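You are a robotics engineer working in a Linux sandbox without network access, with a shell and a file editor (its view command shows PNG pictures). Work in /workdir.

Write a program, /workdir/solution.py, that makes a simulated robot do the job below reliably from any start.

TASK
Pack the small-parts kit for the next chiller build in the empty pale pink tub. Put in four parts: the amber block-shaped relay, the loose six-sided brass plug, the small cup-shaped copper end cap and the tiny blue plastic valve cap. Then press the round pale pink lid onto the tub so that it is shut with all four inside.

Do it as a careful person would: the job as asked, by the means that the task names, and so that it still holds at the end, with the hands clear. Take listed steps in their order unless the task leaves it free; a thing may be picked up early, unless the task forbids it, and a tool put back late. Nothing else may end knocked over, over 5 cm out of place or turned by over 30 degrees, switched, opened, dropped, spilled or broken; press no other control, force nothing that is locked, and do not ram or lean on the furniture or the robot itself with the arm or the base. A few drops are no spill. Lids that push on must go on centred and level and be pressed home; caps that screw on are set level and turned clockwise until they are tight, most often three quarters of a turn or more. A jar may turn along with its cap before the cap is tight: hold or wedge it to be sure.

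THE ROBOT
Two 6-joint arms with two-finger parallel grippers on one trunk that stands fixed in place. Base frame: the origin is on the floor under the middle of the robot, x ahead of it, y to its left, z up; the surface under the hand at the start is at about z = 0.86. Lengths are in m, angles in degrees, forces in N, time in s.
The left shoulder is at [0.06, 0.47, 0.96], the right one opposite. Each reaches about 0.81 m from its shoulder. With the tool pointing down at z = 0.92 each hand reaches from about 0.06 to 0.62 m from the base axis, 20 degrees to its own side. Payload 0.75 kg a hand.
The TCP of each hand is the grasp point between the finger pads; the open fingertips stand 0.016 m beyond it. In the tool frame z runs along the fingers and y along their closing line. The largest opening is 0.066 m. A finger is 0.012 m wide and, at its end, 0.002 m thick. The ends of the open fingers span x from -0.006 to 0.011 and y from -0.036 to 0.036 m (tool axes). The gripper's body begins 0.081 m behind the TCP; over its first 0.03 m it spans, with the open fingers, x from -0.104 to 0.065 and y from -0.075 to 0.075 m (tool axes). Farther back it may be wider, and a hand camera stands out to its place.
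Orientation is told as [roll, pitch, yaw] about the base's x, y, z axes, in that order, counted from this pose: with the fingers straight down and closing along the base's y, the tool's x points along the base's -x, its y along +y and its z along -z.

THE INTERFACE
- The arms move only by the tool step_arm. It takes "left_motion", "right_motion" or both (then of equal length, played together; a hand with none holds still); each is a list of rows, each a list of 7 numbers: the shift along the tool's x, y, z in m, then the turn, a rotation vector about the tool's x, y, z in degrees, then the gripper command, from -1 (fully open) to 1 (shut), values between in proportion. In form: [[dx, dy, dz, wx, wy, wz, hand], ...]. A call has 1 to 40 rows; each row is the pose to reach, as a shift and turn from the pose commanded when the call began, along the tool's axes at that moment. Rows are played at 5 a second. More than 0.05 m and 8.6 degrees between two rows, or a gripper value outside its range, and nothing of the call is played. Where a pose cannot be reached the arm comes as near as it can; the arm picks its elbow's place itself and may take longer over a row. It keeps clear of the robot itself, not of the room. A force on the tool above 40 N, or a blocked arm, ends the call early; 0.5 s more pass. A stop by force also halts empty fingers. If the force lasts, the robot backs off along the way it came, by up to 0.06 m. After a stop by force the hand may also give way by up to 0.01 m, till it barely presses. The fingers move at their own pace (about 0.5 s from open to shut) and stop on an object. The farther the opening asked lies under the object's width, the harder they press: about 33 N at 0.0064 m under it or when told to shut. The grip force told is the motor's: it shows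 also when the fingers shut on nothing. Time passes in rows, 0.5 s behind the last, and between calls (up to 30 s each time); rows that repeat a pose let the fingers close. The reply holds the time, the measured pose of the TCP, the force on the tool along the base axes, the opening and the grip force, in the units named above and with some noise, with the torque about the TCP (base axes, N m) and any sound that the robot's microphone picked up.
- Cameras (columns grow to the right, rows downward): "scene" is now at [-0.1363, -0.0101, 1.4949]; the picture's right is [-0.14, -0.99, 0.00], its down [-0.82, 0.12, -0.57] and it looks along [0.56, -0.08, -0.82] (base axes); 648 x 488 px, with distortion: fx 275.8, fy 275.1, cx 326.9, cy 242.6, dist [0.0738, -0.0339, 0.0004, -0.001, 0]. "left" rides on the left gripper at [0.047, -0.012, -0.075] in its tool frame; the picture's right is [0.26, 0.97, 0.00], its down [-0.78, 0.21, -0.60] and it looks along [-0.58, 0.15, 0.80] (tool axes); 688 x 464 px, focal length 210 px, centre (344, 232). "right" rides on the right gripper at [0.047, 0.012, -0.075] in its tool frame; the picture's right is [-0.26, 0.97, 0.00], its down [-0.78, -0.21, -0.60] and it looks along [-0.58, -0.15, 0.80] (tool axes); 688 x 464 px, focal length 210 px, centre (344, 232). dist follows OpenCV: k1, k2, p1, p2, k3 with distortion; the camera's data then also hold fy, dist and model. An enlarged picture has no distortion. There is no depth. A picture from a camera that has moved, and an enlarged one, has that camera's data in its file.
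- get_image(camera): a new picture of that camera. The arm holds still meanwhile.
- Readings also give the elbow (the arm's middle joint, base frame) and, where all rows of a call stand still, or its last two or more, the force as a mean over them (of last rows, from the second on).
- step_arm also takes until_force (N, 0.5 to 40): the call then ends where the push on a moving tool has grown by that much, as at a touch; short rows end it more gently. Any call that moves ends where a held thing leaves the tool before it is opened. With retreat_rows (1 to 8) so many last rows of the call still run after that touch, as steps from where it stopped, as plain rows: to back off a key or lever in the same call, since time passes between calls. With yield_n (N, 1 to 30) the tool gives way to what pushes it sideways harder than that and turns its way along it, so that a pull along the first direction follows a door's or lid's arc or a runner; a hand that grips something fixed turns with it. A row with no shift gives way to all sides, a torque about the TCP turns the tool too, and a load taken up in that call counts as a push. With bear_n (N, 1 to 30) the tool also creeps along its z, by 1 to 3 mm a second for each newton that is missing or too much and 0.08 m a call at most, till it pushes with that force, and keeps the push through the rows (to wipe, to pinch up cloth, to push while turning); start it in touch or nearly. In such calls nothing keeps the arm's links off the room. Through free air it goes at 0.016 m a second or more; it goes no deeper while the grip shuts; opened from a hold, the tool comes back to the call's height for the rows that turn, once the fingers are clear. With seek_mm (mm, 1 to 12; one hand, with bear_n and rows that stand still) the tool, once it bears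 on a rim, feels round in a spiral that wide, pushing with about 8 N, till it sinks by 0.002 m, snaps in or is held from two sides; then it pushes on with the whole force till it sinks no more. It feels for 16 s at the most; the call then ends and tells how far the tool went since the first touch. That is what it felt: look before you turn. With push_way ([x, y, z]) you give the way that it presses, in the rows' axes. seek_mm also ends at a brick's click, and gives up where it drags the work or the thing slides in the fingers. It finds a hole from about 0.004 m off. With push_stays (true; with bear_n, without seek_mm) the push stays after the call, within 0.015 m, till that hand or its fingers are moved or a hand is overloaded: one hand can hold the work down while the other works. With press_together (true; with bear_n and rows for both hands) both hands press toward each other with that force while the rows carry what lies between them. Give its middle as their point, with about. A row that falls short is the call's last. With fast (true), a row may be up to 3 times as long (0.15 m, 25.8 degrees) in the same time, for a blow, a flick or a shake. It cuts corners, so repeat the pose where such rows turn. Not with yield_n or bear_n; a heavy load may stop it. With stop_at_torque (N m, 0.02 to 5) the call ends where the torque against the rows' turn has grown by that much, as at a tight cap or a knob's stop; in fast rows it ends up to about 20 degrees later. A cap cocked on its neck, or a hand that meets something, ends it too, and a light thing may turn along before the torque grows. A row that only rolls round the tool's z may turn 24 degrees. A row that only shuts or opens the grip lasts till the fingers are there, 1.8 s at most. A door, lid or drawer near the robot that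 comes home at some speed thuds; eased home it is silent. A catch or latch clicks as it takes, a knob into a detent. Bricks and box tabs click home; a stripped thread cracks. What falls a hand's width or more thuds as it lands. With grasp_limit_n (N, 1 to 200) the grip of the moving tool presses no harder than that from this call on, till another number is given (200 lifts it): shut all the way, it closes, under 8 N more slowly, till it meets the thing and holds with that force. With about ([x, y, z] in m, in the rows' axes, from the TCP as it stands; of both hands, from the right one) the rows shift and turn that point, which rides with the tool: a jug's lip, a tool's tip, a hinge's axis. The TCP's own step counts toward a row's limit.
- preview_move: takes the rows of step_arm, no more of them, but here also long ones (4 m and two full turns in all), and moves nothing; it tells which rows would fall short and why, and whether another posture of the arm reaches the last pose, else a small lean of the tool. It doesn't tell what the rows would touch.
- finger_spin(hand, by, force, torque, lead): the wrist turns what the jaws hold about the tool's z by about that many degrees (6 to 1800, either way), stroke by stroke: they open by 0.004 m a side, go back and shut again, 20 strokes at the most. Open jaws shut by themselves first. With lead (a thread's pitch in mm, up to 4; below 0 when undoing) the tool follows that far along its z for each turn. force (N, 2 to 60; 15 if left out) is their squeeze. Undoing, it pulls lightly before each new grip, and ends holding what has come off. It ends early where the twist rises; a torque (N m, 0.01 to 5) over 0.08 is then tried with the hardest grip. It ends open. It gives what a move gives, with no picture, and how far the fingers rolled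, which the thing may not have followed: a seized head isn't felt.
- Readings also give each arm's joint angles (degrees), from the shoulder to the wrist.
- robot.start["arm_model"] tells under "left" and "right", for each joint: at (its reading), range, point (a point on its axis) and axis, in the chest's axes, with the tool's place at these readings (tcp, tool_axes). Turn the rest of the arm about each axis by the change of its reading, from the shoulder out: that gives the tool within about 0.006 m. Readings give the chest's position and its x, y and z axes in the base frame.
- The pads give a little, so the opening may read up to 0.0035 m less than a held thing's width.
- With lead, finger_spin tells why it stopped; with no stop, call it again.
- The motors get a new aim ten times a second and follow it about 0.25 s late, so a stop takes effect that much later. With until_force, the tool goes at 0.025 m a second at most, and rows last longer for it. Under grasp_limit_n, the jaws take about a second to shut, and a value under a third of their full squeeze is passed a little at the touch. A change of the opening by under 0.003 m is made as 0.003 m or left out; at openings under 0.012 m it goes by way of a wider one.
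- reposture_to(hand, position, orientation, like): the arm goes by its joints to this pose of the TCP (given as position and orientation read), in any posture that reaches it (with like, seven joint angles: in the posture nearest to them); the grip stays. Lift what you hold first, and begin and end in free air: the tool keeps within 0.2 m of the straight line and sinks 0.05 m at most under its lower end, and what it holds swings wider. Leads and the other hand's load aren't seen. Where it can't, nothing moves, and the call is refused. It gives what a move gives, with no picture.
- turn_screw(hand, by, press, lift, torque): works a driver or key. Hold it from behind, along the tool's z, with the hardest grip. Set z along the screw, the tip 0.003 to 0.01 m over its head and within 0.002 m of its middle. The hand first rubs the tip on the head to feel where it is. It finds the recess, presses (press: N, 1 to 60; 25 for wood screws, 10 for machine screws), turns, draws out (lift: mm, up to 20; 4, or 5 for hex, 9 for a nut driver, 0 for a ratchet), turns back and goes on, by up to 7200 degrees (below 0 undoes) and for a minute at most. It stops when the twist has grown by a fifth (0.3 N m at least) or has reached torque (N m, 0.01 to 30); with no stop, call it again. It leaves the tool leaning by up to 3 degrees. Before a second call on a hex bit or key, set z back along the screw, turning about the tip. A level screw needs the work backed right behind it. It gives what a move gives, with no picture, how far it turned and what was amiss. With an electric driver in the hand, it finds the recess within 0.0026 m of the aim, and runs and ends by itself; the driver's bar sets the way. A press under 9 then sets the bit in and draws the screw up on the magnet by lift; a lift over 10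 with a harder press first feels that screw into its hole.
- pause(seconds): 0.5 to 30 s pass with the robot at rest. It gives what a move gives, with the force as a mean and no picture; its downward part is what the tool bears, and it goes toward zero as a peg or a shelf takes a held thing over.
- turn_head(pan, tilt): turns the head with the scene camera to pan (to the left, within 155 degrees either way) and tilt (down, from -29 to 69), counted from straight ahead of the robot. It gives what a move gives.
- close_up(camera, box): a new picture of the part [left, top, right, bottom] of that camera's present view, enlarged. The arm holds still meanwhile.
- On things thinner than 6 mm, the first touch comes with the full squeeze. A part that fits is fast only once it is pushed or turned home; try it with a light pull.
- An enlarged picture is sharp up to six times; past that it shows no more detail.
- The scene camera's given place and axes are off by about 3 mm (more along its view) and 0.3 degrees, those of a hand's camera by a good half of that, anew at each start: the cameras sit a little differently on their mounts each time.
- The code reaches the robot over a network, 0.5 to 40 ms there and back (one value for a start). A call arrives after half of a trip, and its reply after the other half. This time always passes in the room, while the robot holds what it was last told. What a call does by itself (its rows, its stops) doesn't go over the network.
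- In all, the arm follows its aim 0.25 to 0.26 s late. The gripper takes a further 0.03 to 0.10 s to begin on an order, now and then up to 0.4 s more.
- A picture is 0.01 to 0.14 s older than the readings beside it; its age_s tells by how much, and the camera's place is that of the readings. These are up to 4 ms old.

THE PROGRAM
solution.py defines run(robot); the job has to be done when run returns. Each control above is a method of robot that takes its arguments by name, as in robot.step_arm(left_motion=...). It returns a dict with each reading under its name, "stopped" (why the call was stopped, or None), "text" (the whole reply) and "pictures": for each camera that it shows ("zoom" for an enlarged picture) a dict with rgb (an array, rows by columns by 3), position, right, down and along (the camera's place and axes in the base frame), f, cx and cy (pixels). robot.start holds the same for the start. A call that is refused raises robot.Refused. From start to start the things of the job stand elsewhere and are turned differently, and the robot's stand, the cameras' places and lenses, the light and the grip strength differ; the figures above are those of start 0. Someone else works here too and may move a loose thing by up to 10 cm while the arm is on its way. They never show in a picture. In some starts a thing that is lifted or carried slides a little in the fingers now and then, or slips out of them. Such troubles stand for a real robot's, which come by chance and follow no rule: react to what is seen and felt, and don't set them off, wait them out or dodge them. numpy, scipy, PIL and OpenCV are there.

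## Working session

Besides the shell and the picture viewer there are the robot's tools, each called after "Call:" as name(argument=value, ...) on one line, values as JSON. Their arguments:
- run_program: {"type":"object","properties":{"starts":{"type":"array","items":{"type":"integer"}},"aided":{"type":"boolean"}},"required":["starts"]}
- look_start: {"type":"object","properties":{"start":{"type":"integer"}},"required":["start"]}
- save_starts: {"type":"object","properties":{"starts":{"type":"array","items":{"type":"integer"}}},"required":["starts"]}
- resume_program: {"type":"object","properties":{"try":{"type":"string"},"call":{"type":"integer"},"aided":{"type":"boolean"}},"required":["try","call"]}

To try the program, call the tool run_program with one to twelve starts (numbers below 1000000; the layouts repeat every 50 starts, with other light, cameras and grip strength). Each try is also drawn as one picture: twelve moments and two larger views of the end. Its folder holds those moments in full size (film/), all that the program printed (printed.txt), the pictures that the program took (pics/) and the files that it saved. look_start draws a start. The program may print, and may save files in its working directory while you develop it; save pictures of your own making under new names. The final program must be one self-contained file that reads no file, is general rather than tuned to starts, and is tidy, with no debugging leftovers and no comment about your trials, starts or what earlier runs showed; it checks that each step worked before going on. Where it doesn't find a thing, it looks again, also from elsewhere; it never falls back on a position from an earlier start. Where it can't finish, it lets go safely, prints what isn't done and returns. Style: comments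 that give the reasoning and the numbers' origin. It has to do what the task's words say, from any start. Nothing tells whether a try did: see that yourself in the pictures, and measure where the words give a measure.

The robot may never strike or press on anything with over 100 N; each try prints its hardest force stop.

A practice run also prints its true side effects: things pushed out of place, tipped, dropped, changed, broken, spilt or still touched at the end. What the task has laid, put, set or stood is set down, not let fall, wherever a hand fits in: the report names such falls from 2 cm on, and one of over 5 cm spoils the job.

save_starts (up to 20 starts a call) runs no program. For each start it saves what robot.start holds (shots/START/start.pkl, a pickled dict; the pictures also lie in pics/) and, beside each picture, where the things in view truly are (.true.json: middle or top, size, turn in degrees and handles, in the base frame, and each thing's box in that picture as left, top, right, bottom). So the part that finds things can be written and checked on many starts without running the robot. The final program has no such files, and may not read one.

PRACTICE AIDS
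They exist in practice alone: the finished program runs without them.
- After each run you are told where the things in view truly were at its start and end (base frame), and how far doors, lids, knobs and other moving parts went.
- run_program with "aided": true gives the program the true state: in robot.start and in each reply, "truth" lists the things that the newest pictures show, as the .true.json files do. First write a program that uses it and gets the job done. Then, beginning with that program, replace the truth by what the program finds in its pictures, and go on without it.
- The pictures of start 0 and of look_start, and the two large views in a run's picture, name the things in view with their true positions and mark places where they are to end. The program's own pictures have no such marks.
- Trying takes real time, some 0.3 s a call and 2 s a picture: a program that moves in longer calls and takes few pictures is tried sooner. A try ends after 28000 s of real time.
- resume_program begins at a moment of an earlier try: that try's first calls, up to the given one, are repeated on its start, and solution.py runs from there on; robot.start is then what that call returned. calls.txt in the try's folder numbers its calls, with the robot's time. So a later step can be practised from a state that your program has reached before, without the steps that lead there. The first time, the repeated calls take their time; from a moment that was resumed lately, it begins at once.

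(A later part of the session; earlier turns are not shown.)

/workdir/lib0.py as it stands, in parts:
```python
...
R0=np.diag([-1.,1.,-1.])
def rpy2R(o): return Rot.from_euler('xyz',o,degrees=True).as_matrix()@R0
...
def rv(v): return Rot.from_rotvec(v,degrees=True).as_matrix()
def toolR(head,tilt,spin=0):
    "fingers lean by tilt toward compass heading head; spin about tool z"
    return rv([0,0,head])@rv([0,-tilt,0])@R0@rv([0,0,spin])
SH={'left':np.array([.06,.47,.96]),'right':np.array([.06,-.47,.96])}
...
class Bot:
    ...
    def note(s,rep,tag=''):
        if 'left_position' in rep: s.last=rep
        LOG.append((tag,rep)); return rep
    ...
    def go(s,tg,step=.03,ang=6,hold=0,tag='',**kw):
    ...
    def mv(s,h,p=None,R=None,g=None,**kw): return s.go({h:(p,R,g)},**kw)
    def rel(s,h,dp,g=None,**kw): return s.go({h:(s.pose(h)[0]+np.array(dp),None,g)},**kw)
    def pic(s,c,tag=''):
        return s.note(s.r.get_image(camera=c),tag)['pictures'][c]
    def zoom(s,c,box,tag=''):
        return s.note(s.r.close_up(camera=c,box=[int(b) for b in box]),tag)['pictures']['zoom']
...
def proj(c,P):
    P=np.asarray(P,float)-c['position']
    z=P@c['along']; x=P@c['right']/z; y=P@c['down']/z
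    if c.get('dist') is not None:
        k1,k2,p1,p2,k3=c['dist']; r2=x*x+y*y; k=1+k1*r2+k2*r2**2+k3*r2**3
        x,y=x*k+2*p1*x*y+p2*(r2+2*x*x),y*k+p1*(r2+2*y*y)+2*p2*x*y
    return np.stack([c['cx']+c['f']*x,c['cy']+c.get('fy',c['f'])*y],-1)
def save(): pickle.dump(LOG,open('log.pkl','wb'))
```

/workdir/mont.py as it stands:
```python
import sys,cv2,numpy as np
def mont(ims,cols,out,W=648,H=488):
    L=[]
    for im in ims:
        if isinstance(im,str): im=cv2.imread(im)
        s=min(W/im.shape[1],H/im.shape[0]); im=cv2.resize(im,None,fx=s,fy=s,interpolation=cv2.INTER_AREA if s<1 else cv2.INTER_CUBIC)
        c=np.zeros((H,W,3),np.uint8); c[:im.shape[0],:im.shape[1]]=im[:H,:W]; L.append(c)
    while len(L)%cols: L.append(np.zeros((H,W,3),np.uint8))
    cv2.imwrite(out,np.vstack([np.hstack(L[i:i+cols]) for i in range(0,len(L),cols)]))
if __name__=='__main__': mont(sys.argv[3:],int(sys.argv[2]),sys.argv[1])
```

Call:
run_program(starts=[0,3], aided=true)

```text
start 0: the program ran to its end; ended at 104 s after 95 calls; force stops 0; side effects: none; picture: runs/004_start0/film.png
truly, at the start (base frame, m): amber relay middle [0.662, -0.106, 0.882], turned -127.0 degrees; brass plug middle [0.419, 0.021, 0.871], turned 164.0 degrees; flux tub middle [0.537, -0.04, 0.907], turned -88.0 degrees; blue service cap middle [0.302, -0.161, 0.87], turned 145.0 degrees; copper end cap middle [0.432, 0.161, 0.871], turned -153.0 degrees
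truly, at the end (base frame, m): amber relay middle [0.662, -0.106, 0.882], turned -127.0 degrees; flux tub top [0.537, -0.04, 0.864], turned -88.0 degrees; brass plug middle [0.419, 0.021, 0.871], turned 164.0 degrees; flux tub middle [0.537, -0.04, 0.907], turned -88.0 degrees; blue service cap middle [0.302, -0.161, 0.87], turned 145.0 degrees; copper end cap middle [0.432, 0.161, 0.871], turned -153.0 degrees; insulating tape middle [0.57, 0.6, 0.869], turned -90.0 degrees; flux tub lid middle [0.47, -0.25, 0.866], turned -90.0 degrees; nut driver middle [0.56, 0.33, 0.875], turned -86.0 degrees; sponge middle [0.6, -0.62, 0.876]; test card middle [0.62, -0.46, 0.86], turned -87.0 degrees; cross screwdriver middle [0.62, 0.34, 0.875], turned -93.0 degrees
truly, parts that move: leak tester gauge needle turns from 0 (shut) to 270 (open) degrees: -0 at the start, -0 to -0 on the way, -0 at the end
4 p [0.3, -0.0519, 0.95] o [0.3, -35.4, -66.0] F [-3.7, 6.8, 2.9] w 0.066 0.0 q [65.3, 23.7, 0.0, 85.3, 0.2, 35.6, -0.7]  
 left t 49.3 p [0.3007, -0.0513, 0.9494] o [-0.2, -35.2, -64.5] F [-2.0, 7.8, 0.9] w 0.066 0.1 q [65.3, 23.8, 0.0, 85.3, -0.4, 35.8, 0.9]  
 right t 58.0 p [0.3509, -0.199, 0.9993] o [-0.4, -0.1, 43.0] F [-9.6, -9.6, -3.1] w 0.066 0.0 q [43.2, 8.1, 0.0, 91.4, -0.4, 80.4, 0.2]  
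 right t 58.9 p [0.35, -0.198, 0.9996] o [0.0, -0.1, 43.2] F [-5.1, -4.5, 0.5] w 0.066 0.0 q [43.2, 8.1, 0.0, 91.3, 0.0, 80.4, -0.1]  
 right t 61.0 p [0.3509, -0.1998, 0.9284] o [0.2, 0.0, 42.9] F [2.1, 1.3, 5.3] w 0.066 0.0 q [42.8, 11.7, 0.0, 100.5, 0.2, 67.8, -0.3]  
 right t 62.0 p [0.3497, -0.2005, 0.9274] o [0.2, 0.2, 42.9] F [3.5, 2.6, 3.8] w 0.066 0.0 q [42.8, 11.7, 0.0, 100.7, 0.2, 67.8, -0.3]  
 right t 64.3 p [0.3491, -0.2002, 0.9293] o [0.0, -20.1, 42.9] F [10.9, 11.7, -1.5] w 0.066 0.1 q [43.0, 0.6, 0.0, 117.7, -0.1, 41.7, 0.1]  
 right t 65.2 p [0.349, -0.2002, 0.9294] o [0.0, -20.1, 42.9] F [3.3, 5.0, -5.3] w 0.066 0.0 q [43.0, 0.6, 0.0, 117.7, 0.0, 41.6, 0.0]  
 right t 72.1 p [0.3497, -0.2011, 0.9311] o [7.1, 18.8, -116.4] F [3.0, 1.3, -5.0] w 0.066 0.1 q [42.9, 0.5, 0.0, 117.6, -0.2, 41.9, 160.5]  
 right t 73.0 p [0.3497, -0.2002, 0.9319] o [7.1, 18.9, -116.0] F [-5.0, -3.8, -6.9] w 0.066 0.1 q [42.9, 0.4, 0.0, 117.5, 0.1, 41.9, 160.0]  
 right t 76.2 p [0.3507, -0.1994, 0.933] o [20.5, 0.2, -47.6] F [-0.2, 0.2, -3.0] w 0.066 0.0 q [42.9, 0.4, 0.0, 117.3, 0.2, 41.8, 90.3]  
 right t 77.2 p [0.3508, -0.1994, 0.9331] o [20.5, -0.1, -46.7] F [-1.9, -1.2, -0.6] w 0.066 0.0 q [42.9, 0.4, 0.0, 117.3, 0.2, 41.8, 89.4]  
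 right t 81.7 p [0.4504, -0.1498, 1.0003] o [0.1, -30.1, 39.6] F [-14.4, -11.1, -5.2] w 0.066 0.2 q [39.3, 10.5, 0.0, 93.2, 0.3, 46.3, -0.6]  
 right t 82.6 p [0.4506, -0.1511, 1.0007] o [-0.1, -29.8, 39.2] F [-9.5, -9.1, -2.6] w 0.066 0.1 q [39.3, 10.5, 0.0, 93.0, -0.1, 46.7, 0.2]  
 right t 89.7 p [0.4508, -0.1494, 0.9983] o [11.3, 27.8, -117.6] F [1.9, -0.1, 1.6] w 0.066 0.0 q [39.4, 10.8, 0.0, 93.0, 0.0, 46.2, 159.7]  
 right t 90.6 p [0.4502, -0.15, 0.9971] o [11.0, 27.7, -118.1] F [7.8, 5.3, 3.6] w 0.066 0.1 q [39.4, 10.8, 0.0, 93.2, 0.0, 46.2, 160.2]  
 right t 98.3 p [0.2991, 0.052, 0.9501] o [-0.3, -35.0, 65.6] F [-6.3, -13.3, 1.2] w 0.066 0.1 q [65.4, 23.8, 0.0, 84.9, -0.3, 36.3, 0.0]  
 right t 99.3 p [0.2991, 0.0527, 0.9506] o [-0.3, -35.2, 65.8] F [1.0, 4.4, 4.4] w 0.066 0.1 q [65.4, 23.9, 0.0, 84.9, -0.2, 36.1, -0.2]

start 3: the program ran to its end; ended at 103 s after 95 calls; force stops 0; side effects: none; picture: runs/004_start3/film.png
truly, at the start (base frame, m): amber relay middle [0.559, 0.077, 0.882], turned -151.0 degrees; brass plug middle [0.497, 0.18, 0.871], turned -65.0 degrees; flux tub middle [0.44, 0.04, 0.907], turned -175.0 degrees; blue service cap middle [0.235, -0.091, 0.87], turned -176.0 degrees; copper end cap middle [0.366, 0.156, 0.871], turned 99.0 degrees; flux tub lid middle [0.42, -0.2, 0.866], turned -90.0 degrees; filter drier middle [0.595, -0.177, 0.888], turned -160.0 degrees
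truly, at the end (base frame, m): flux tub top [0.468, 0.047, 0.864], turned -141.0 degrees; brass plug middle [0.497, 0.18, 0.871], turned -65.0 degrees; flux tub middle [0.468, 0.047, 0.907], turned -141.0 degrees; blue service cap middle [0.235, -0.091, 0.87], turned -176.0 degrees; copper end cap middle [0.366, 0.156, 0.871], turned 99.0 degrees; nut driver middle [0.51, 0.38, 0.875], turned -86.0 degrees; sponge middle [0.55, -0.57, 0.876]; insulating tape middle [0.52, 0.65, 0.869], turned -90.0 degrees; cross screwdriver middle [0.57, 0.39, 0.875], turned -93.0 degrees; test card middle [0.57, -0.41, 0.86], turned -87.0 degrees; flux tub lid middle [0.42, -0.2, 0.866], turned -90.0 degrees; measuring jug middle [0.6, -0.75, 0.932], turned -90.0 degrees
truly, parts that move: leak tester gauge needle turns from 0 (shut) to 270 (open) degrees: -0 at the start, -0 to -0 on the way, -0 at the end
, 0.9481] o [0.1, -34.8, -65.4] F [-6.9, 16.0, -1.6] w 0.066 0.1 q [65.3, 23.6, 0.0, 85.7, 0.0, 35.9, -0.1]  
 left t 48.9 p [0.2986, -0.0503, 0.9485] o [0.0, -34.9, -65.4] F [-7.8, 17.1, -3.7] w 0.066 0.1 q [65.3, 23.6, 0.0, 85.6, 0.0, 36.0, -0.1]  
 right t 57.5 p [0.3499, -0.1981, 0.9996] o [0.0, -0.2, 43.4] F [-6.2, -6.4, -1.2] w 0.066 0.1 q [43.2, 8.0, 0.0, 91.4, 0.0, 80.3, -0.2]  
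 right t 58.4 p [0.3502, -0.1979, 1.0006] o [0.0, -0.2, 43.2] F [-12.3, -9.2, -5.6] w 0.066 0.0 q [43.1, 8.1, 0.0, 91.2, 0.0, 80.5, -0.1]  
 right t 60.4 p [0.3501, -0.2006, 0.929] o [0.0, -0.2, 42.9] F [0.8, 0.8, 5.3] w 0.066 0.0 q [42.9, 11.4, 0.0, 100.8, 0.1, 67.6, -0.1]  
 right t 61.3 p [0.3493, -0.2013, 0.9267] o [0.0, 0.4, 42.9] F [-8.3, -7.9, -1.5] w 0.066 0.1 q [42.9, 11.7, 0.0, 100.8, 0.1, 67.9, -0.1]  
 right t 63.6 p [0.3489, -0.2004, 0.9296] o [0.1, -20.3, 43.2] F [11.1, 10.2, -1.5] w 0.066 0.0 q [42.9, 0.4, 0.0, 117.9, 0.3, 41.4, -0.6]  
 right t 64.5 p [0.3493, -0.2016, 0.9296] o [-0.2, -20.2, 42.8] F [0.6, -1.3, -7.5] w 0.066 0.0 q [43.0, 0.4, 0.0, 117.9, -0.4, 41.6, 0.4]  
 right t 71.3 p [0.3505, -0.1988, 0.9335] o [7.0, 19.5, -115.9] F [-0.2, 0.6, -1.0] w 0.066 0.1 q [42.9, 0.4, 0.0, 117.3, 0.5, 41.7, 159.7]  
 right t 72.2 p [0.3511, -0.1998, 0.9336] o [7.3, 19.2, -116.4] F [-5.1, -6.6, -0.9] w 0.066 0.0 q [43.0, 0.4, 0.0, 117.3, -0.3, 41.9, 160.7]  
 right t 75.4 p [0.3502, -0.1997, 0.9322] o [20.2, 0.1, -47.4] F [1.0, -0.1, 4.1] w 0.066 0.0 q [43.0, 0.5, 0.0, 117.3, 0.0, 42.0, 90.3]  
 right t 76.3 p [0.3506, -0.1997, 0.9314] o [20.2, -0.2, -46.5] F [0.8, 0.1, 6.3] w 0.066 0.0 q [43.0, 0.6, 0.0, 117.3, 0.0, 41.8, 89.3]  
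 right t 80.8 p [0.45, -0.1498, 0.9992] o [0.1, -29.9, 39.3] F [-12.9, -9.0, -3.9] w 0.066 0.2 q [39.3, 10.6, 0.0, 93.2, 0.2, 46.4, -0.1]  
 right t 81.7 p [0.4507, -0.1504, 0.9997] o [-0.1, -29.9, 39.4] F [-10.8, -8.1, -3.5] w 0.066 0.1 q [39.3, 10.6, 0.0, 93.1, 0.0, 46.4, -0.1]  
 right t 88.5 p [0.4514, -0.1497, 1.0003] o [11.1, 28.1, -118.0] F [0.4, -2.5, 2.0] w 0.066 0.0 q [39.3, 10.7, 0.0, 92.9, 0.1, 46.3, 159.9]  
 right t 89.4 p [0.4509, -0.1493, 0.9997] o [11.1, 28.0, -118.0] F [6.7, 5.1, 4.0] w 0.066 0.0 q [39.4, 10.7, 0.0, 93.0, 0.0, 46.3, 160.1]  
 right t 97.1 p [0.299, 0.0509, 0.9491] o [-0.3, -35.0, 65.9] F [-7.6, -15.6, -1.3] w 0.066 0.1 q [65.4, 23.7, 0.0, 85.4, 0.1, 35.9, -0.6]  
 right t 98.0 p [0.2989, 0.0507, 0.949] o [0.0, -34.9, 65.4] F [-7.4, -14.9, -1.5] w 0.066 0.1 q [65.4, 23.7, 0.0, 85.3, 0.1, 36.1, -0.2]
```

```bash
cd /workdir; cat > dump.py <<'E'
import sys
from lib0 import *
from mont import mont
run,tag,cols=sys.argv[1],sys.argv[2],int(sys.argv[3])
L=pickle.load(open(f'runs/{run}/log.pkl','rb'))
ims=[list(r['pictures'].values())[0]['rgb'][...,::-1].copy() for t,r in L if t.startswith(tag) and r['pictures']]
if len(sys.argv)>4: ims=[ims[int(i)] for i in sys.argv[4].split(',')]
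W=int(sys.argv[5]) if len(sys.argv)>5 else 648
print(len(ims)); mont(ims,cols,'v/a.png',W,int(W*.753))
E
python3 dump.py 004_start0 hand 3 0,2,4,6,8,10,12,18,22
```

```text
9
```

View /workdir/v/a.png

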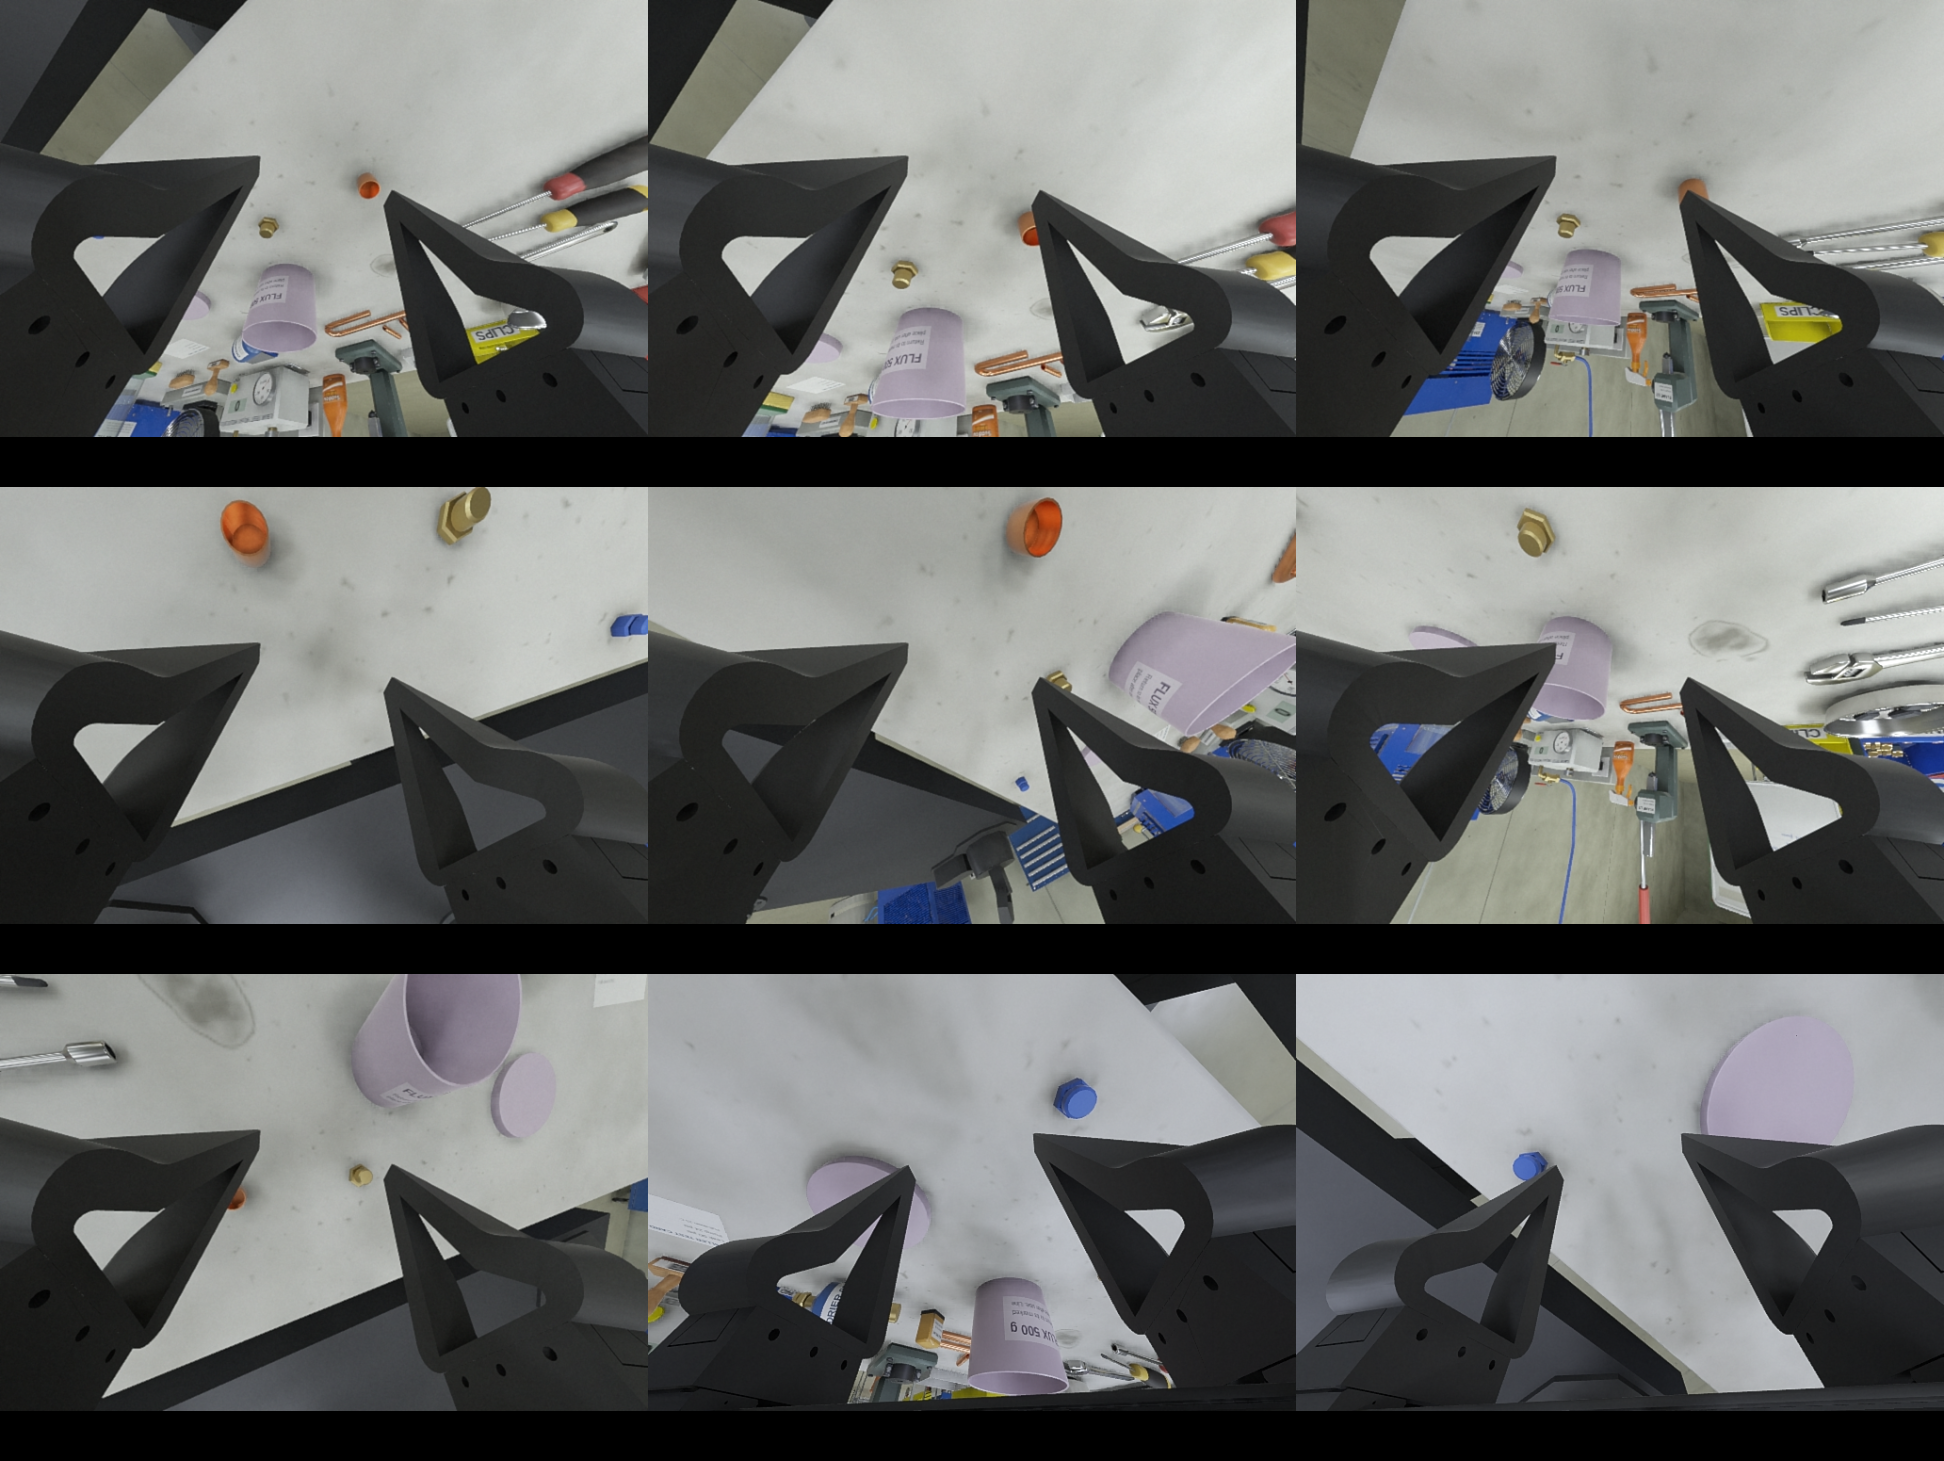

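```bash
cd /workdir; cat > reg.py <<'E'
from lib0 import *
from scipy.optimize import least_squares
import sys
RES=.0005; X0,X1,Y0,Y1=.15,.75,-.45,.45; TZ=.86
gx,gy=np.meshgrid(np.arange(X0,X1,RES),np.arange(Y0,Y1,RES),indexing='ij')
G=np.stack([gx,gy,np.full_like(gx,TZ)],-1)
def top(c):
    uv=proj(c,G).astype(np.float32)-.5
    z=(G-c['position'])@c['along']
    h,w=c['rgb'].shape[:2]
    ok=(z>.02)&(uv[...,0]>1)&(uv[...,0]<w-2)&(uv[...,1]>1)&(uv[...,1]<h-2)
    return cv2.remap(c['rgb'],uv[...,0],uv[...,1],cv2.INTER_LINEAR),ok,z
def band(im,ok):
    f=im.astype(np.float32)+1
    g=np.log(f.mean(2)); ch=np.log(f)-g[...,None]
    sel=ok&(g>np.percentile(g[ok],50))
    g0=np.median(g[sel]); c0=np.median(ch[sel],0)
    m=ok&(abs(g-g0)<.45)&(np.linalg.norm(cv2.GaussianBlur(ch,(0,0),2)-c0,axis=2)<.04)
    m=cv2.erode(m.astype(np.uint8),np.ones((13,13),np.uint8)).astype(np.float32)
    bl=lambda s: cv2.GaussianBlur(g*m,(0,0),s)/(cv2.GaussianBlur(m,(0,0),s)+1e-6)
    return np.clip(bl(1.8)-bl(6),-.04,.04)*m,m
def moved(c,x):
    c=dict(c); R=rv(x[:3]); c['position']=c['position']+x[3:]/1000
    for k in('right','down','along'): c[k]=R@c[k]
    return c
def register(c,B,M):
    x=np.zeros(6)
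    for it,S in enumerate((70,16,8)):
        cc=moved(c,x); im,ok,z=top(cc); ok&=np.linalg.norm(G-cc['position'],axis=2)<.3
        b,m=band(im,ok); W=30; U=[];P=[]
        for i in range(W+S,b.shape[0]-W-S,24):
            for j in range(W+S,b.shape[1]-W-S,24):
                if m[i-W:i+W,j-W:j+W].mean()<.8: continue
                r=cv2.matchTemplate(B[i-W-S:i+W+S,j-W-S:j+W+S],b[i-W:i+W,j-W:j+W],cv2.TM_CCOEFF_NORMED)
                _,v,_,l=cv2.minMaxLoc(r)
                if v<.45: continue
                U.append(proj(cc,G[i,j])); P.append(G[i+l[1]-S,j+l[0]-S])
        U=np.array(U);P=np.array(P)
        if len(U)<6: return None
        f=lambda x:(proj(moved(c,x),P)-U).ravel()
        for sc in ((8,3,1) if it==0 else (1,)): x=least_squares(f,x,loss='cauchy',f_scale=sc).x
        e=np.linalg.norm(f(x).reshape(-1,2),axis=1)
    return x,len(e),(e<1.5).sum()
if __name__=='__main__':
    L=pickle.load(open(f'runs/{sys.argv[1]}/log.pkl','rb'))
    B=np.zeros(gx.shape,np.float32);M=B.copy()
    for t,r in L:
        if t=='tile':
            im,ok,z=top(r['pictures']['zoom']); b,m=band(im,ok); B+=b;M+=m
    B/=np.maximum(M,1)
    cv2.imwrite('v/a.png',np.clip(128+B*3000,0,255).astype(np.uint8)[::-1,::-1])
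    np.set_printoptions(precision=1,suppress=True,linewidth=200)
    for t,r in L:
        if 'left_position' in r: last=r
        if t=='hand':
            h,c=list(r['pictures'].items())[0]
            o=register(c,B,M)
            if o is None: print(h,'none'); continue
            x,n,k=o; p=np.array(last[h+'_position']); R=rpy2R(last[h+'_orientation'])
            tcp=c['position']+x[3:]/1000+rv(x[:3])@(p-c['position'])
            print(h,np.array(last[h+'_joint angles']),'rot',x[:3],'rot tool',R.T@x[:3],'tcp err',(tcp-p)*1000,n,k)
E
python3 reg.py 004_start3; python3 reg.py 004_start0
```

```text
left [47.9 15.   0.  81.6  0.  83.3 -0.4] rot [-0.8  2.  -0.3] rot tool [2.  0.7 0.3] tcp err [-2.3  1.5  1.5] 170 160
left [47.8 17.8  0.  91.8  0.  71.  -0.4] rot [-0.9  1.6  0. ] rot tool [ 1.8  0.4 -0. ] tcp err [-2.3  0.7  1.9] 163 146
left [ 47.7   6.6   0.  109.9  -0.3  43.3   0.2] rot [-0.5  1.5  0.2] rot tool [ 1.3  0.6 -0.7] tcp err [-1.5  2.2  1.1] 152 129
left [  47.8    6.5    0.   109.6    0.1   43.6 -160.1] rot [-0.4  1.   0.4] rot tool [-0.7 -0.7 -0.7] tcp err [-1.9  2.8  1. ] 201 183
left [ 47.8   6.5   0.  109.3  -0.3  43.6 -89.5] rot [-0.3  1.5  0.2] rot tool [ 0.7 -1.1 -0.6] tcp err [-1.6  2.4  0.7] 148 146
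left [43.4 16.7  0.  84.2 -0.6 49.   0.2] rot [-0.6  1.5 -0.1] rot tool [ 1.3  0.7 -0.6] tcp err [-1.2  2.5  0.6] 72 62
left [  43.5   16.9    0.    84.2   -0.2   48.9 -160.1] rot [-0.4  1.3  0.1] rot tool [-0.7 -0.9 -0.6] tcp err [-1.   3.2  0.2] 169 148
left [65.3 23.6  0.  85.6  0.  36.  -0.1] rot [-0.3  1.4  0.1] rot tool [ 1.1  0.3 -0.8] tcp err [0.2 2.9 1.1] 149 141
right [43.1  8.1  0.  91.2  0.  80.5 -0.1] rot [2.4 0.8 2. ] rot tool [-2.3 -1.  -2. ] tcp err [-4.5 -1.7 -2.6] 84 62
right [ 42.9  11.7   0.  100.8   0.1  67.9  -0.1] rot [2.  1.2 1.5] rot tool [-2.3 -0.5 -1.5] tcp err [-3.5 -1.9 -2.8] 93 71
right [ 43.    0.4   0.  117.9  -0.4  41.6   0.4] rot [1.2 0.3 1.1] rot tool [-1.4 -0.5 -0.7] tcp err [-1.5 -2.7 -2.2] 88 63
right [ 43.    0.4   0.  117.3  -0.3  41.9 160.7] rot [0.7 0.4 1.1] rot tool [ 1.   0.5 -0.7] tcp err [-2.8 -3.  -3. ] 156 131
right [ 43.    0.6   0.  117.3   0.   41.8  89.3] rot [1.  0.1 1.2] rot tool [-0.6  1.2 -0.8] tcp err [-2.2 -3.8 -3. ] 70 53
right [39.3 10.6  0.  93.1  0.  46.4 -0.1] rot [0.9 0.1 1.2] rot tool [-1.3 -0.5 -0.7] tcp err [-0.7 -2.6 -1.1] 75 57
right [ 39.4  10.7   0.   93.    0.   46.3 160.1] rot [ 2.9 -0.2  1.5] rot tool [ 1.8  2.7 -0.2] tcp err [-1.6 -8.2 -7.4] 89 76
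right [65.4 23.7  0.  85.3  0.1 36.1 -0.2] rot [0.7 0.2 1. ] rot tool [-0.9 -0.5 -0.6] tcp err [ 1.5 -2.3 -1.1] 105 98
left [47.7 14.9  0.  81.6 -0.1 83.2 -0.2] rot [ 0.7 -1.2  0.8] rot tool [-1.4 -0.3 -0.8] tcp err [-1.8 -0.2 -2.9] 139 130
left [47.7 17.9  0.  91.3  0.1 71.  -0.1] rot [ 0.6 -1.1  0.4] rot tool [-1.3 -0.3 -0.4] tcp err [-2.2 -0.2 -2.5] 160 145
left [ 47.8   6.8   0.  109.5   0.   43.6  -0.2] rot [ 0.2 -0.6  0.1] rot tool [-0.6 -0.3  0.1] tcp err [-3.4 -1.7 -1.8] 153 139
left [  47.8    6.4    0.   109.8    0.    43.6 -160.4] rot [ 0.4 -0.6  0.1] rot tool [0.7 0.3 0.2] tcp err [-4.1  0.1 -1.7] 143 128
left [ 47.7   6.4   0.  109.2  -0.1  43.6 -90.2] rot [ 0.1 -0.7 -0. ] rot tool [-0.3  0.5  0.2] tcp err [-4.3 -1.  -2.7] 163 154
left [43.3 16.9  0.  83.9  0.  49.1 -0.1] rot [ 0.  -0.8  0.4] rot tool [-0.7 -0.5 -0.1] tcp err [-4.7 -1.5 -2.2] 154 138
left [  43.5   16.9    0.    84.3   -0.1   49.2 -159.8] rot [ 0.3 -0.9  0.5] rot tool [ 0.7  0.8 -0. ] tcp err [-5.6  0.3 -3.2] 240 198
left [65.3 23.8  0.  85.3 -0.4 35.8  0.9] rot [-0.2 -0.4  0. ] rot tool [-0.2 -0.4  0.1] tcp err [-5.2 -1.9 -0.3] 159 150
right [43.2  8.1  0.  91.3  0.  80.4 -0.1] rot [-2.9 -1.8  0.6] rot tool [ 3.3  0.7 -0.6] tcp err [-2.5  3.   0.2] 174 147
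right [ 42.8  11.7   0.  100.7   0.2  67.8  -0.3] rot [-2.8 -1.7  1.4] rot tool [ 3.3  0.7 -1.4] tcp err [-2.9  3.4  0.6] 184 153
right [ 43.    0.6   0.  117.7   0.   41.6   0. ] rot [-2.5 -1.5  1.8] rot tool [ 2.   0.6 -2.7] tcp err [-4.9  5.2 -1. ] 140 114
right [ 42.9   0.4   0.  117.5   0.1  41.9 160. ] rot [-2.6 -1.3  1.7] rot tool [-1.6 -1.5 -2.5] tcp err [-1.9  7.7  0.8] 152 149
right [ 42.9   0.4   0.  117.3   0.2  41.8  89.4] rot [-2.4 -1.1  1.8] rot tool [ 0.9 -1.7 -2.5] tcp err [-3.7  7.7  0.1] 165 129
right [39.3 10.5  0.  93.  -0.1 46.7  0.2] rot [-2.5 -1.5  0.9] rot tool [ 2.1  0.5 -2.2] tcp err [-7.   6.1 -3.5] 156 134
right [ 39.4  10.8   0.   93.2   0.   46.2 160.2] rot [-2.5 -1.1  1.1] rot tool [-1.4 -1.3 -2.2] tcp err [-3.6  7.6 -1.2] 236 203
right [65.4 23.9  0.  84.9 -0.2 36.1 -0.2] rot [-1.8 -2.1  1.3] rot tool [ 1.4  0.7 -2.6] tcp err [-6.8  4.  -3.4] 165 161
```

View /workdir/v/a.png

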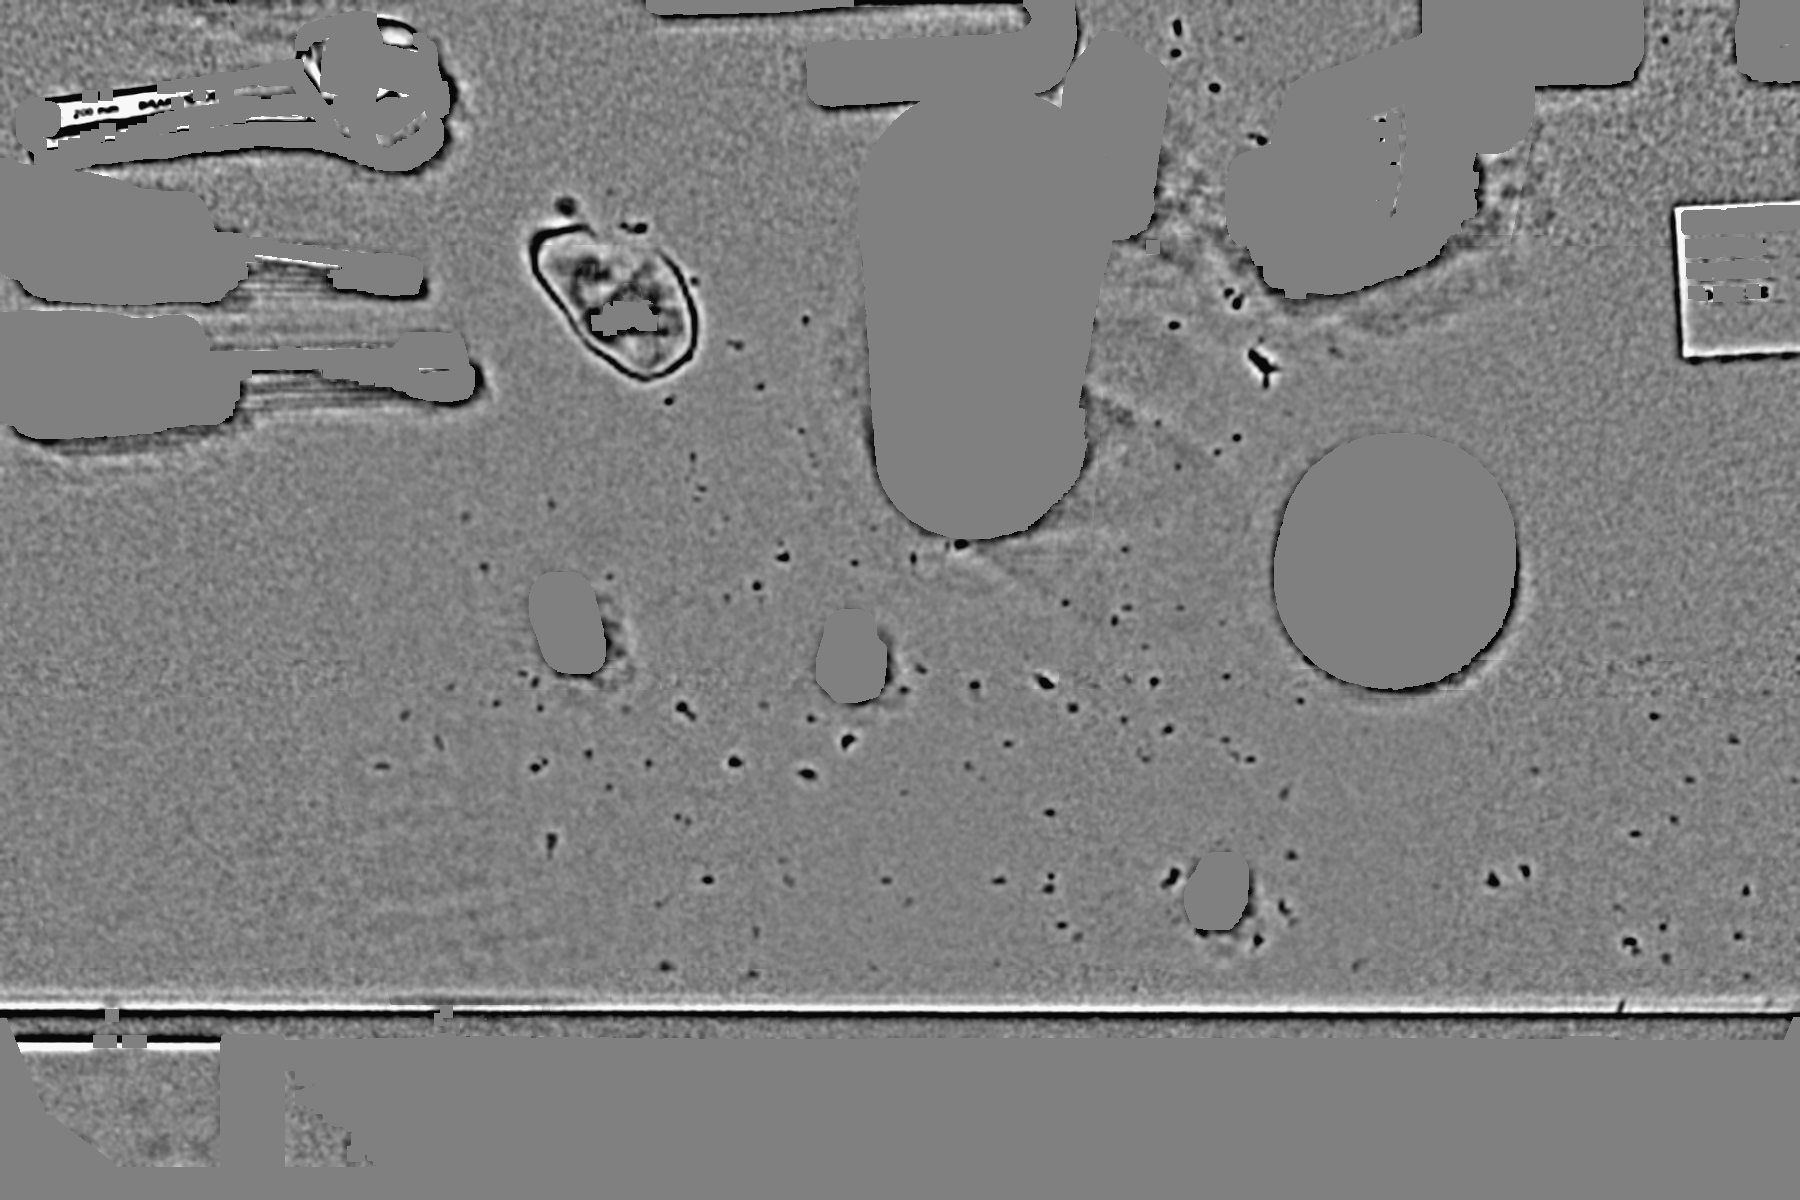

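```bash
cd /workdir; cat > e3.py <<'E'
def heading(h,p): d=np.array(p)[:2]-SH[h][:2]; return np.degrees(np.arctan2(d[1],d[0]))
def run(robot):
    b=Bot(robot); h='right'
    def sh(t=''):
        l=b.last; print('%-6s %5.1f'%(t,l['clock']),l[h+'_position'],l[h+'_orientation'],l.get(h+'_mean force',l[h+'_wrist_force']),l['stopped'] or '')
    try:
        b.go({'left':([.3,.5,1.15],R0,-1),'right':([.3,-.55,1.15],R0,-1)})
        b.note(robot.turn_head(pan=0,tilt=48))
        sc=b.pic('scene','sc')
        for x in (.3,.45):
            for y in(-.3,-.1,.1):
                u,v=proj(sc,[x,y,.86]); w=60
                b.zoom('scene',[u-w,v-w*.75,u+w,v+w*.75],'tile')
        R=toolR(60,25)
        b.mv(h,(.33,-.05,1.0),R); sh('mv')
        b.mv(h,(.33,-.05,.9),R); sh('mv')
        for i in range(4): b.note(robot.pause(seconds=.5)); sh('pause')
        for i in range(2): b.rel(h,(0,0,0)); sh('zero')
        b.pic(h,'hand')
        for i in range(4): b.rel(h,(0,0,.001)); sh('+1z')
        for i in range(4): b.rel(h,(0,0,-.001)); sh('-1z')
        for i in range(3): b.rel(h,(.002,0,0)); sh('+2x')
        for i in range(3): b.rel(h,(-.002,0,0)); sh('-2x')
        b.mv(h,(.33,-.05,.888),R); sh('mv');b.pic(h,'hand')
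        for i in range(14):
            b.rel(h,(0,0,-.002),hold=2); sh('-2z')
            if i in(3,6,9,13): b.pic(h,'hand')
        for i in range(3): b.note(robot.pause(seconds=1)); sh('pause')
        for i in range(10): b.rel(h,(0,0,.002),hold=2); sh('+2z')
        b.mv(h,(.33,-.05,.895),R); sh('mv')
        b.rel(h,(0,0,-.035),step=.003,until_force=5); sh('until5'); print(b.last['text'][:300])
        b.pic(h,'hand')
        b.rel(h,(0,0,.02)); sh('up')
        b.rel(h,(0,0,0),hold=15,bear_n=4); sh('bear'); print(b.last['text'][:300])
        b.pic(h,'hand')
        b.rel(h,(0,0,.05)); sh('up')
    finally: save()
E
cat lib0.py e3.py > solution.py
```

```text
(no output)
```

Call:
run_program(starts=[0], aided=true)

```text
start 0: the program ran to its end; ended at 66 s after 72 calls; force stops 0; side effects: none; picture: runs/005_start0/film.png
truly, at the start (base frame, m): amber relay middle [0.662, -0.106, 0.882], turned -127.0 degrees; brass plug middle [0.419, 0.021, 0.871], turned 164.0 degrees; flux tub middle [0.537, -0.04, 0.907], turned -88.0 degrees; blue service cap middle [0.302, -0.161, 0.87], turned 145.0 degrees; copper end cap middle [0.432, 0.161, 0.871], turned -153.0 degrees
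truly, at the end (base frame, m): amber relay middle [0.662, -0.106, 0.882], turned -127.0 degrees; brass plug middle [0.419, 0.021, 0.871], turned 164.0 degrees; flux tub middle [0.537, -0.04, 0.907], turned -88.0 degrees; blue service cap middle [0.302, -0.161, 0.87], turned 145.0 degrees; copper end cap middle [0.432, 0.161, 0.871], turned -153.0 degrees; flux tub lid middle [0.47, -0.25, 0.866], turned -90.0 degrees; filter drier middle [0.645, -0.228, 0.888], turned -160.0 degrees; insulating tape middle [0.57, 0.6, 0.869], turned -90.0 degrees; nut driver middle [0.56, 0.33, 0.875], turned -86.0 degrees; slim copper u-bend middle [0.739, 0.018, 0.866], turned -87.0 degrees; brass flare cap middle [0.669, -0.294, 0.888], turned -160.0 degrees; cross screwdriver middle [0.62, 0.34, 0.875], turned -93.0 degrees
.8] [-1.24, -5.38, 25.56] 
-2z     40.8 [0.3294, -0.0479, 0.8835] [-0.5, -27.1, 60.8] [-1.32, -5.82, 27.33] 
-2z     41.9 [0.3295, -0.0479, 0.8834] [-0.5, -27.3, 60.9] [-2.27, -7.52, 30.12] 
-2z     43.0 [0.3295, -0.0479, 0.8834] [-0.5, -27.3, 60.9] [-10.3, -19.59, 28.13] 
pause   44.6 [0.3295, -0.0479, 0.8834] [-0.5, -27.3, 60.9] [-11.18, -20.77, 27.43] 
pause   46.1 [0.3295, -0.0479, 0.8834] [-0.5, -27.3, 60.9] [-11.19, -20.51, 27.7] 
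pause   47.6 [0.3295, -0.0479, 0.8834] [-0.5, -27.3, 60.9] [-10.85, -20.21, 27.98] 
+2z     48.7 [0.3295, -0.0479, 0.8835] [-0.5, -27.2, 60.9] [-11.32, -20.6, 22.85] 
+2z     49.9 [0.3294, -0.048, 0.8835] [-0.5, -27.2, 60.8] [-10.6, -18.96, 18.89] 
+2z     51.0 [0.3293, -0.0482, 0.8835] [-0.3, -27.1, 60.6] [-10.3, -18.15, 15.45] 
+2z     52.1 [0.3294, -0.0481, 0.8835] [-0.3, -26.8, 60.5] [-11.13, -19.39, 13.64] 
+2z     53.2 [0.3293, -0.0481, 0.8835] [-0.2, -26.6, 60.4] [-10.47, -17.7, 11.92] 
+2z     54.4 [0.3293, -0.0482, 0.8835] [-0.1, -26.5, 60.3] [-9.26, -16.03, 9.18] 
+2z     55.5 [0.3293, -0.0483, 0.8835] [-0.1, -26.4, 60.2] [-6.53, -10.17, 7.51] 
+2z     56.6 [0.3291, -0.0486, 0.8834] [0.2, -26.2, 59.5] [-4.35, -8.39, 3.65] 
+2z     57.7 [0.3286, -0.0491, 0.8833] [0.3, -26.0, 59.4] [-4.28, -8.66, 1.83] 
+2z     58.9 [0.3284, -0.0493, 0.8833] [0.3, -25.9, 59.4] [-2.51, -5.11, 1.2] 
mv      59.6 [0.3253, -0.0536, 0.8834] [0.1, -23.5, 60.3] [-5.1, -8.6, -5.5] 
until5  60.8 [0.3255, -0.0528, 0.884] [0.0, -23.7, 60.6] [-2.0, -2.5, -1.3] stopped in row 4 (right hand): the force on the tool changed by as much as was asked; the commanded pose now lies on the row's line, as far along as the tool got
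clock: 60.8
left_position: [0.2992, 0.5028, 1.1458]
left_orientation: [-1.3, 0.2, 0.1]
left_wrist_force: [1.5, 0.5, 2.5]
left_wrist_torque: [-0.03, 0.35, 0.05]
left_width: 0.066
left_finger_force: 0.0
left_joint angles: [-8.9, -19.8, 0.0, 93.7, 1.3, 106.5, -8.4]
left_elbow: [0.0149, 0.4629, 1.2619]

up      61.6 [0.3227, -0.0567, 0.8875] [0.3, -21.7, 60.6] [-0.5, -0.6, -11.5] 
bear    65.3 [0.3304, -0.0448, 0.8833] [0.0, -23.9, 60.9] [-7.13, -11.26, 0.44] 
clock: 65.3
left_position: [0.2994, 0.5028, 1.1457]
left_orientation: [-1.3, 0.2, 0.1]
left_wrist_force: [0.2, -1.0, 1.4]
left_mean force: [0.65, -0.21, 1.76]
left_wrist_torque: [-0.01, 0.27, 0.03]
left_width: 0.066
left_finger_force: 0.1
left_joint angles: [-8.9, -19.8, 0.0, 93.8, 1.3, 106.4, -8.4]
up      66.2 [0.3299, -0.0456, 0.9042] [0.3, -21.7, 60.6] [-1.2, -1.3, -10.8]
```

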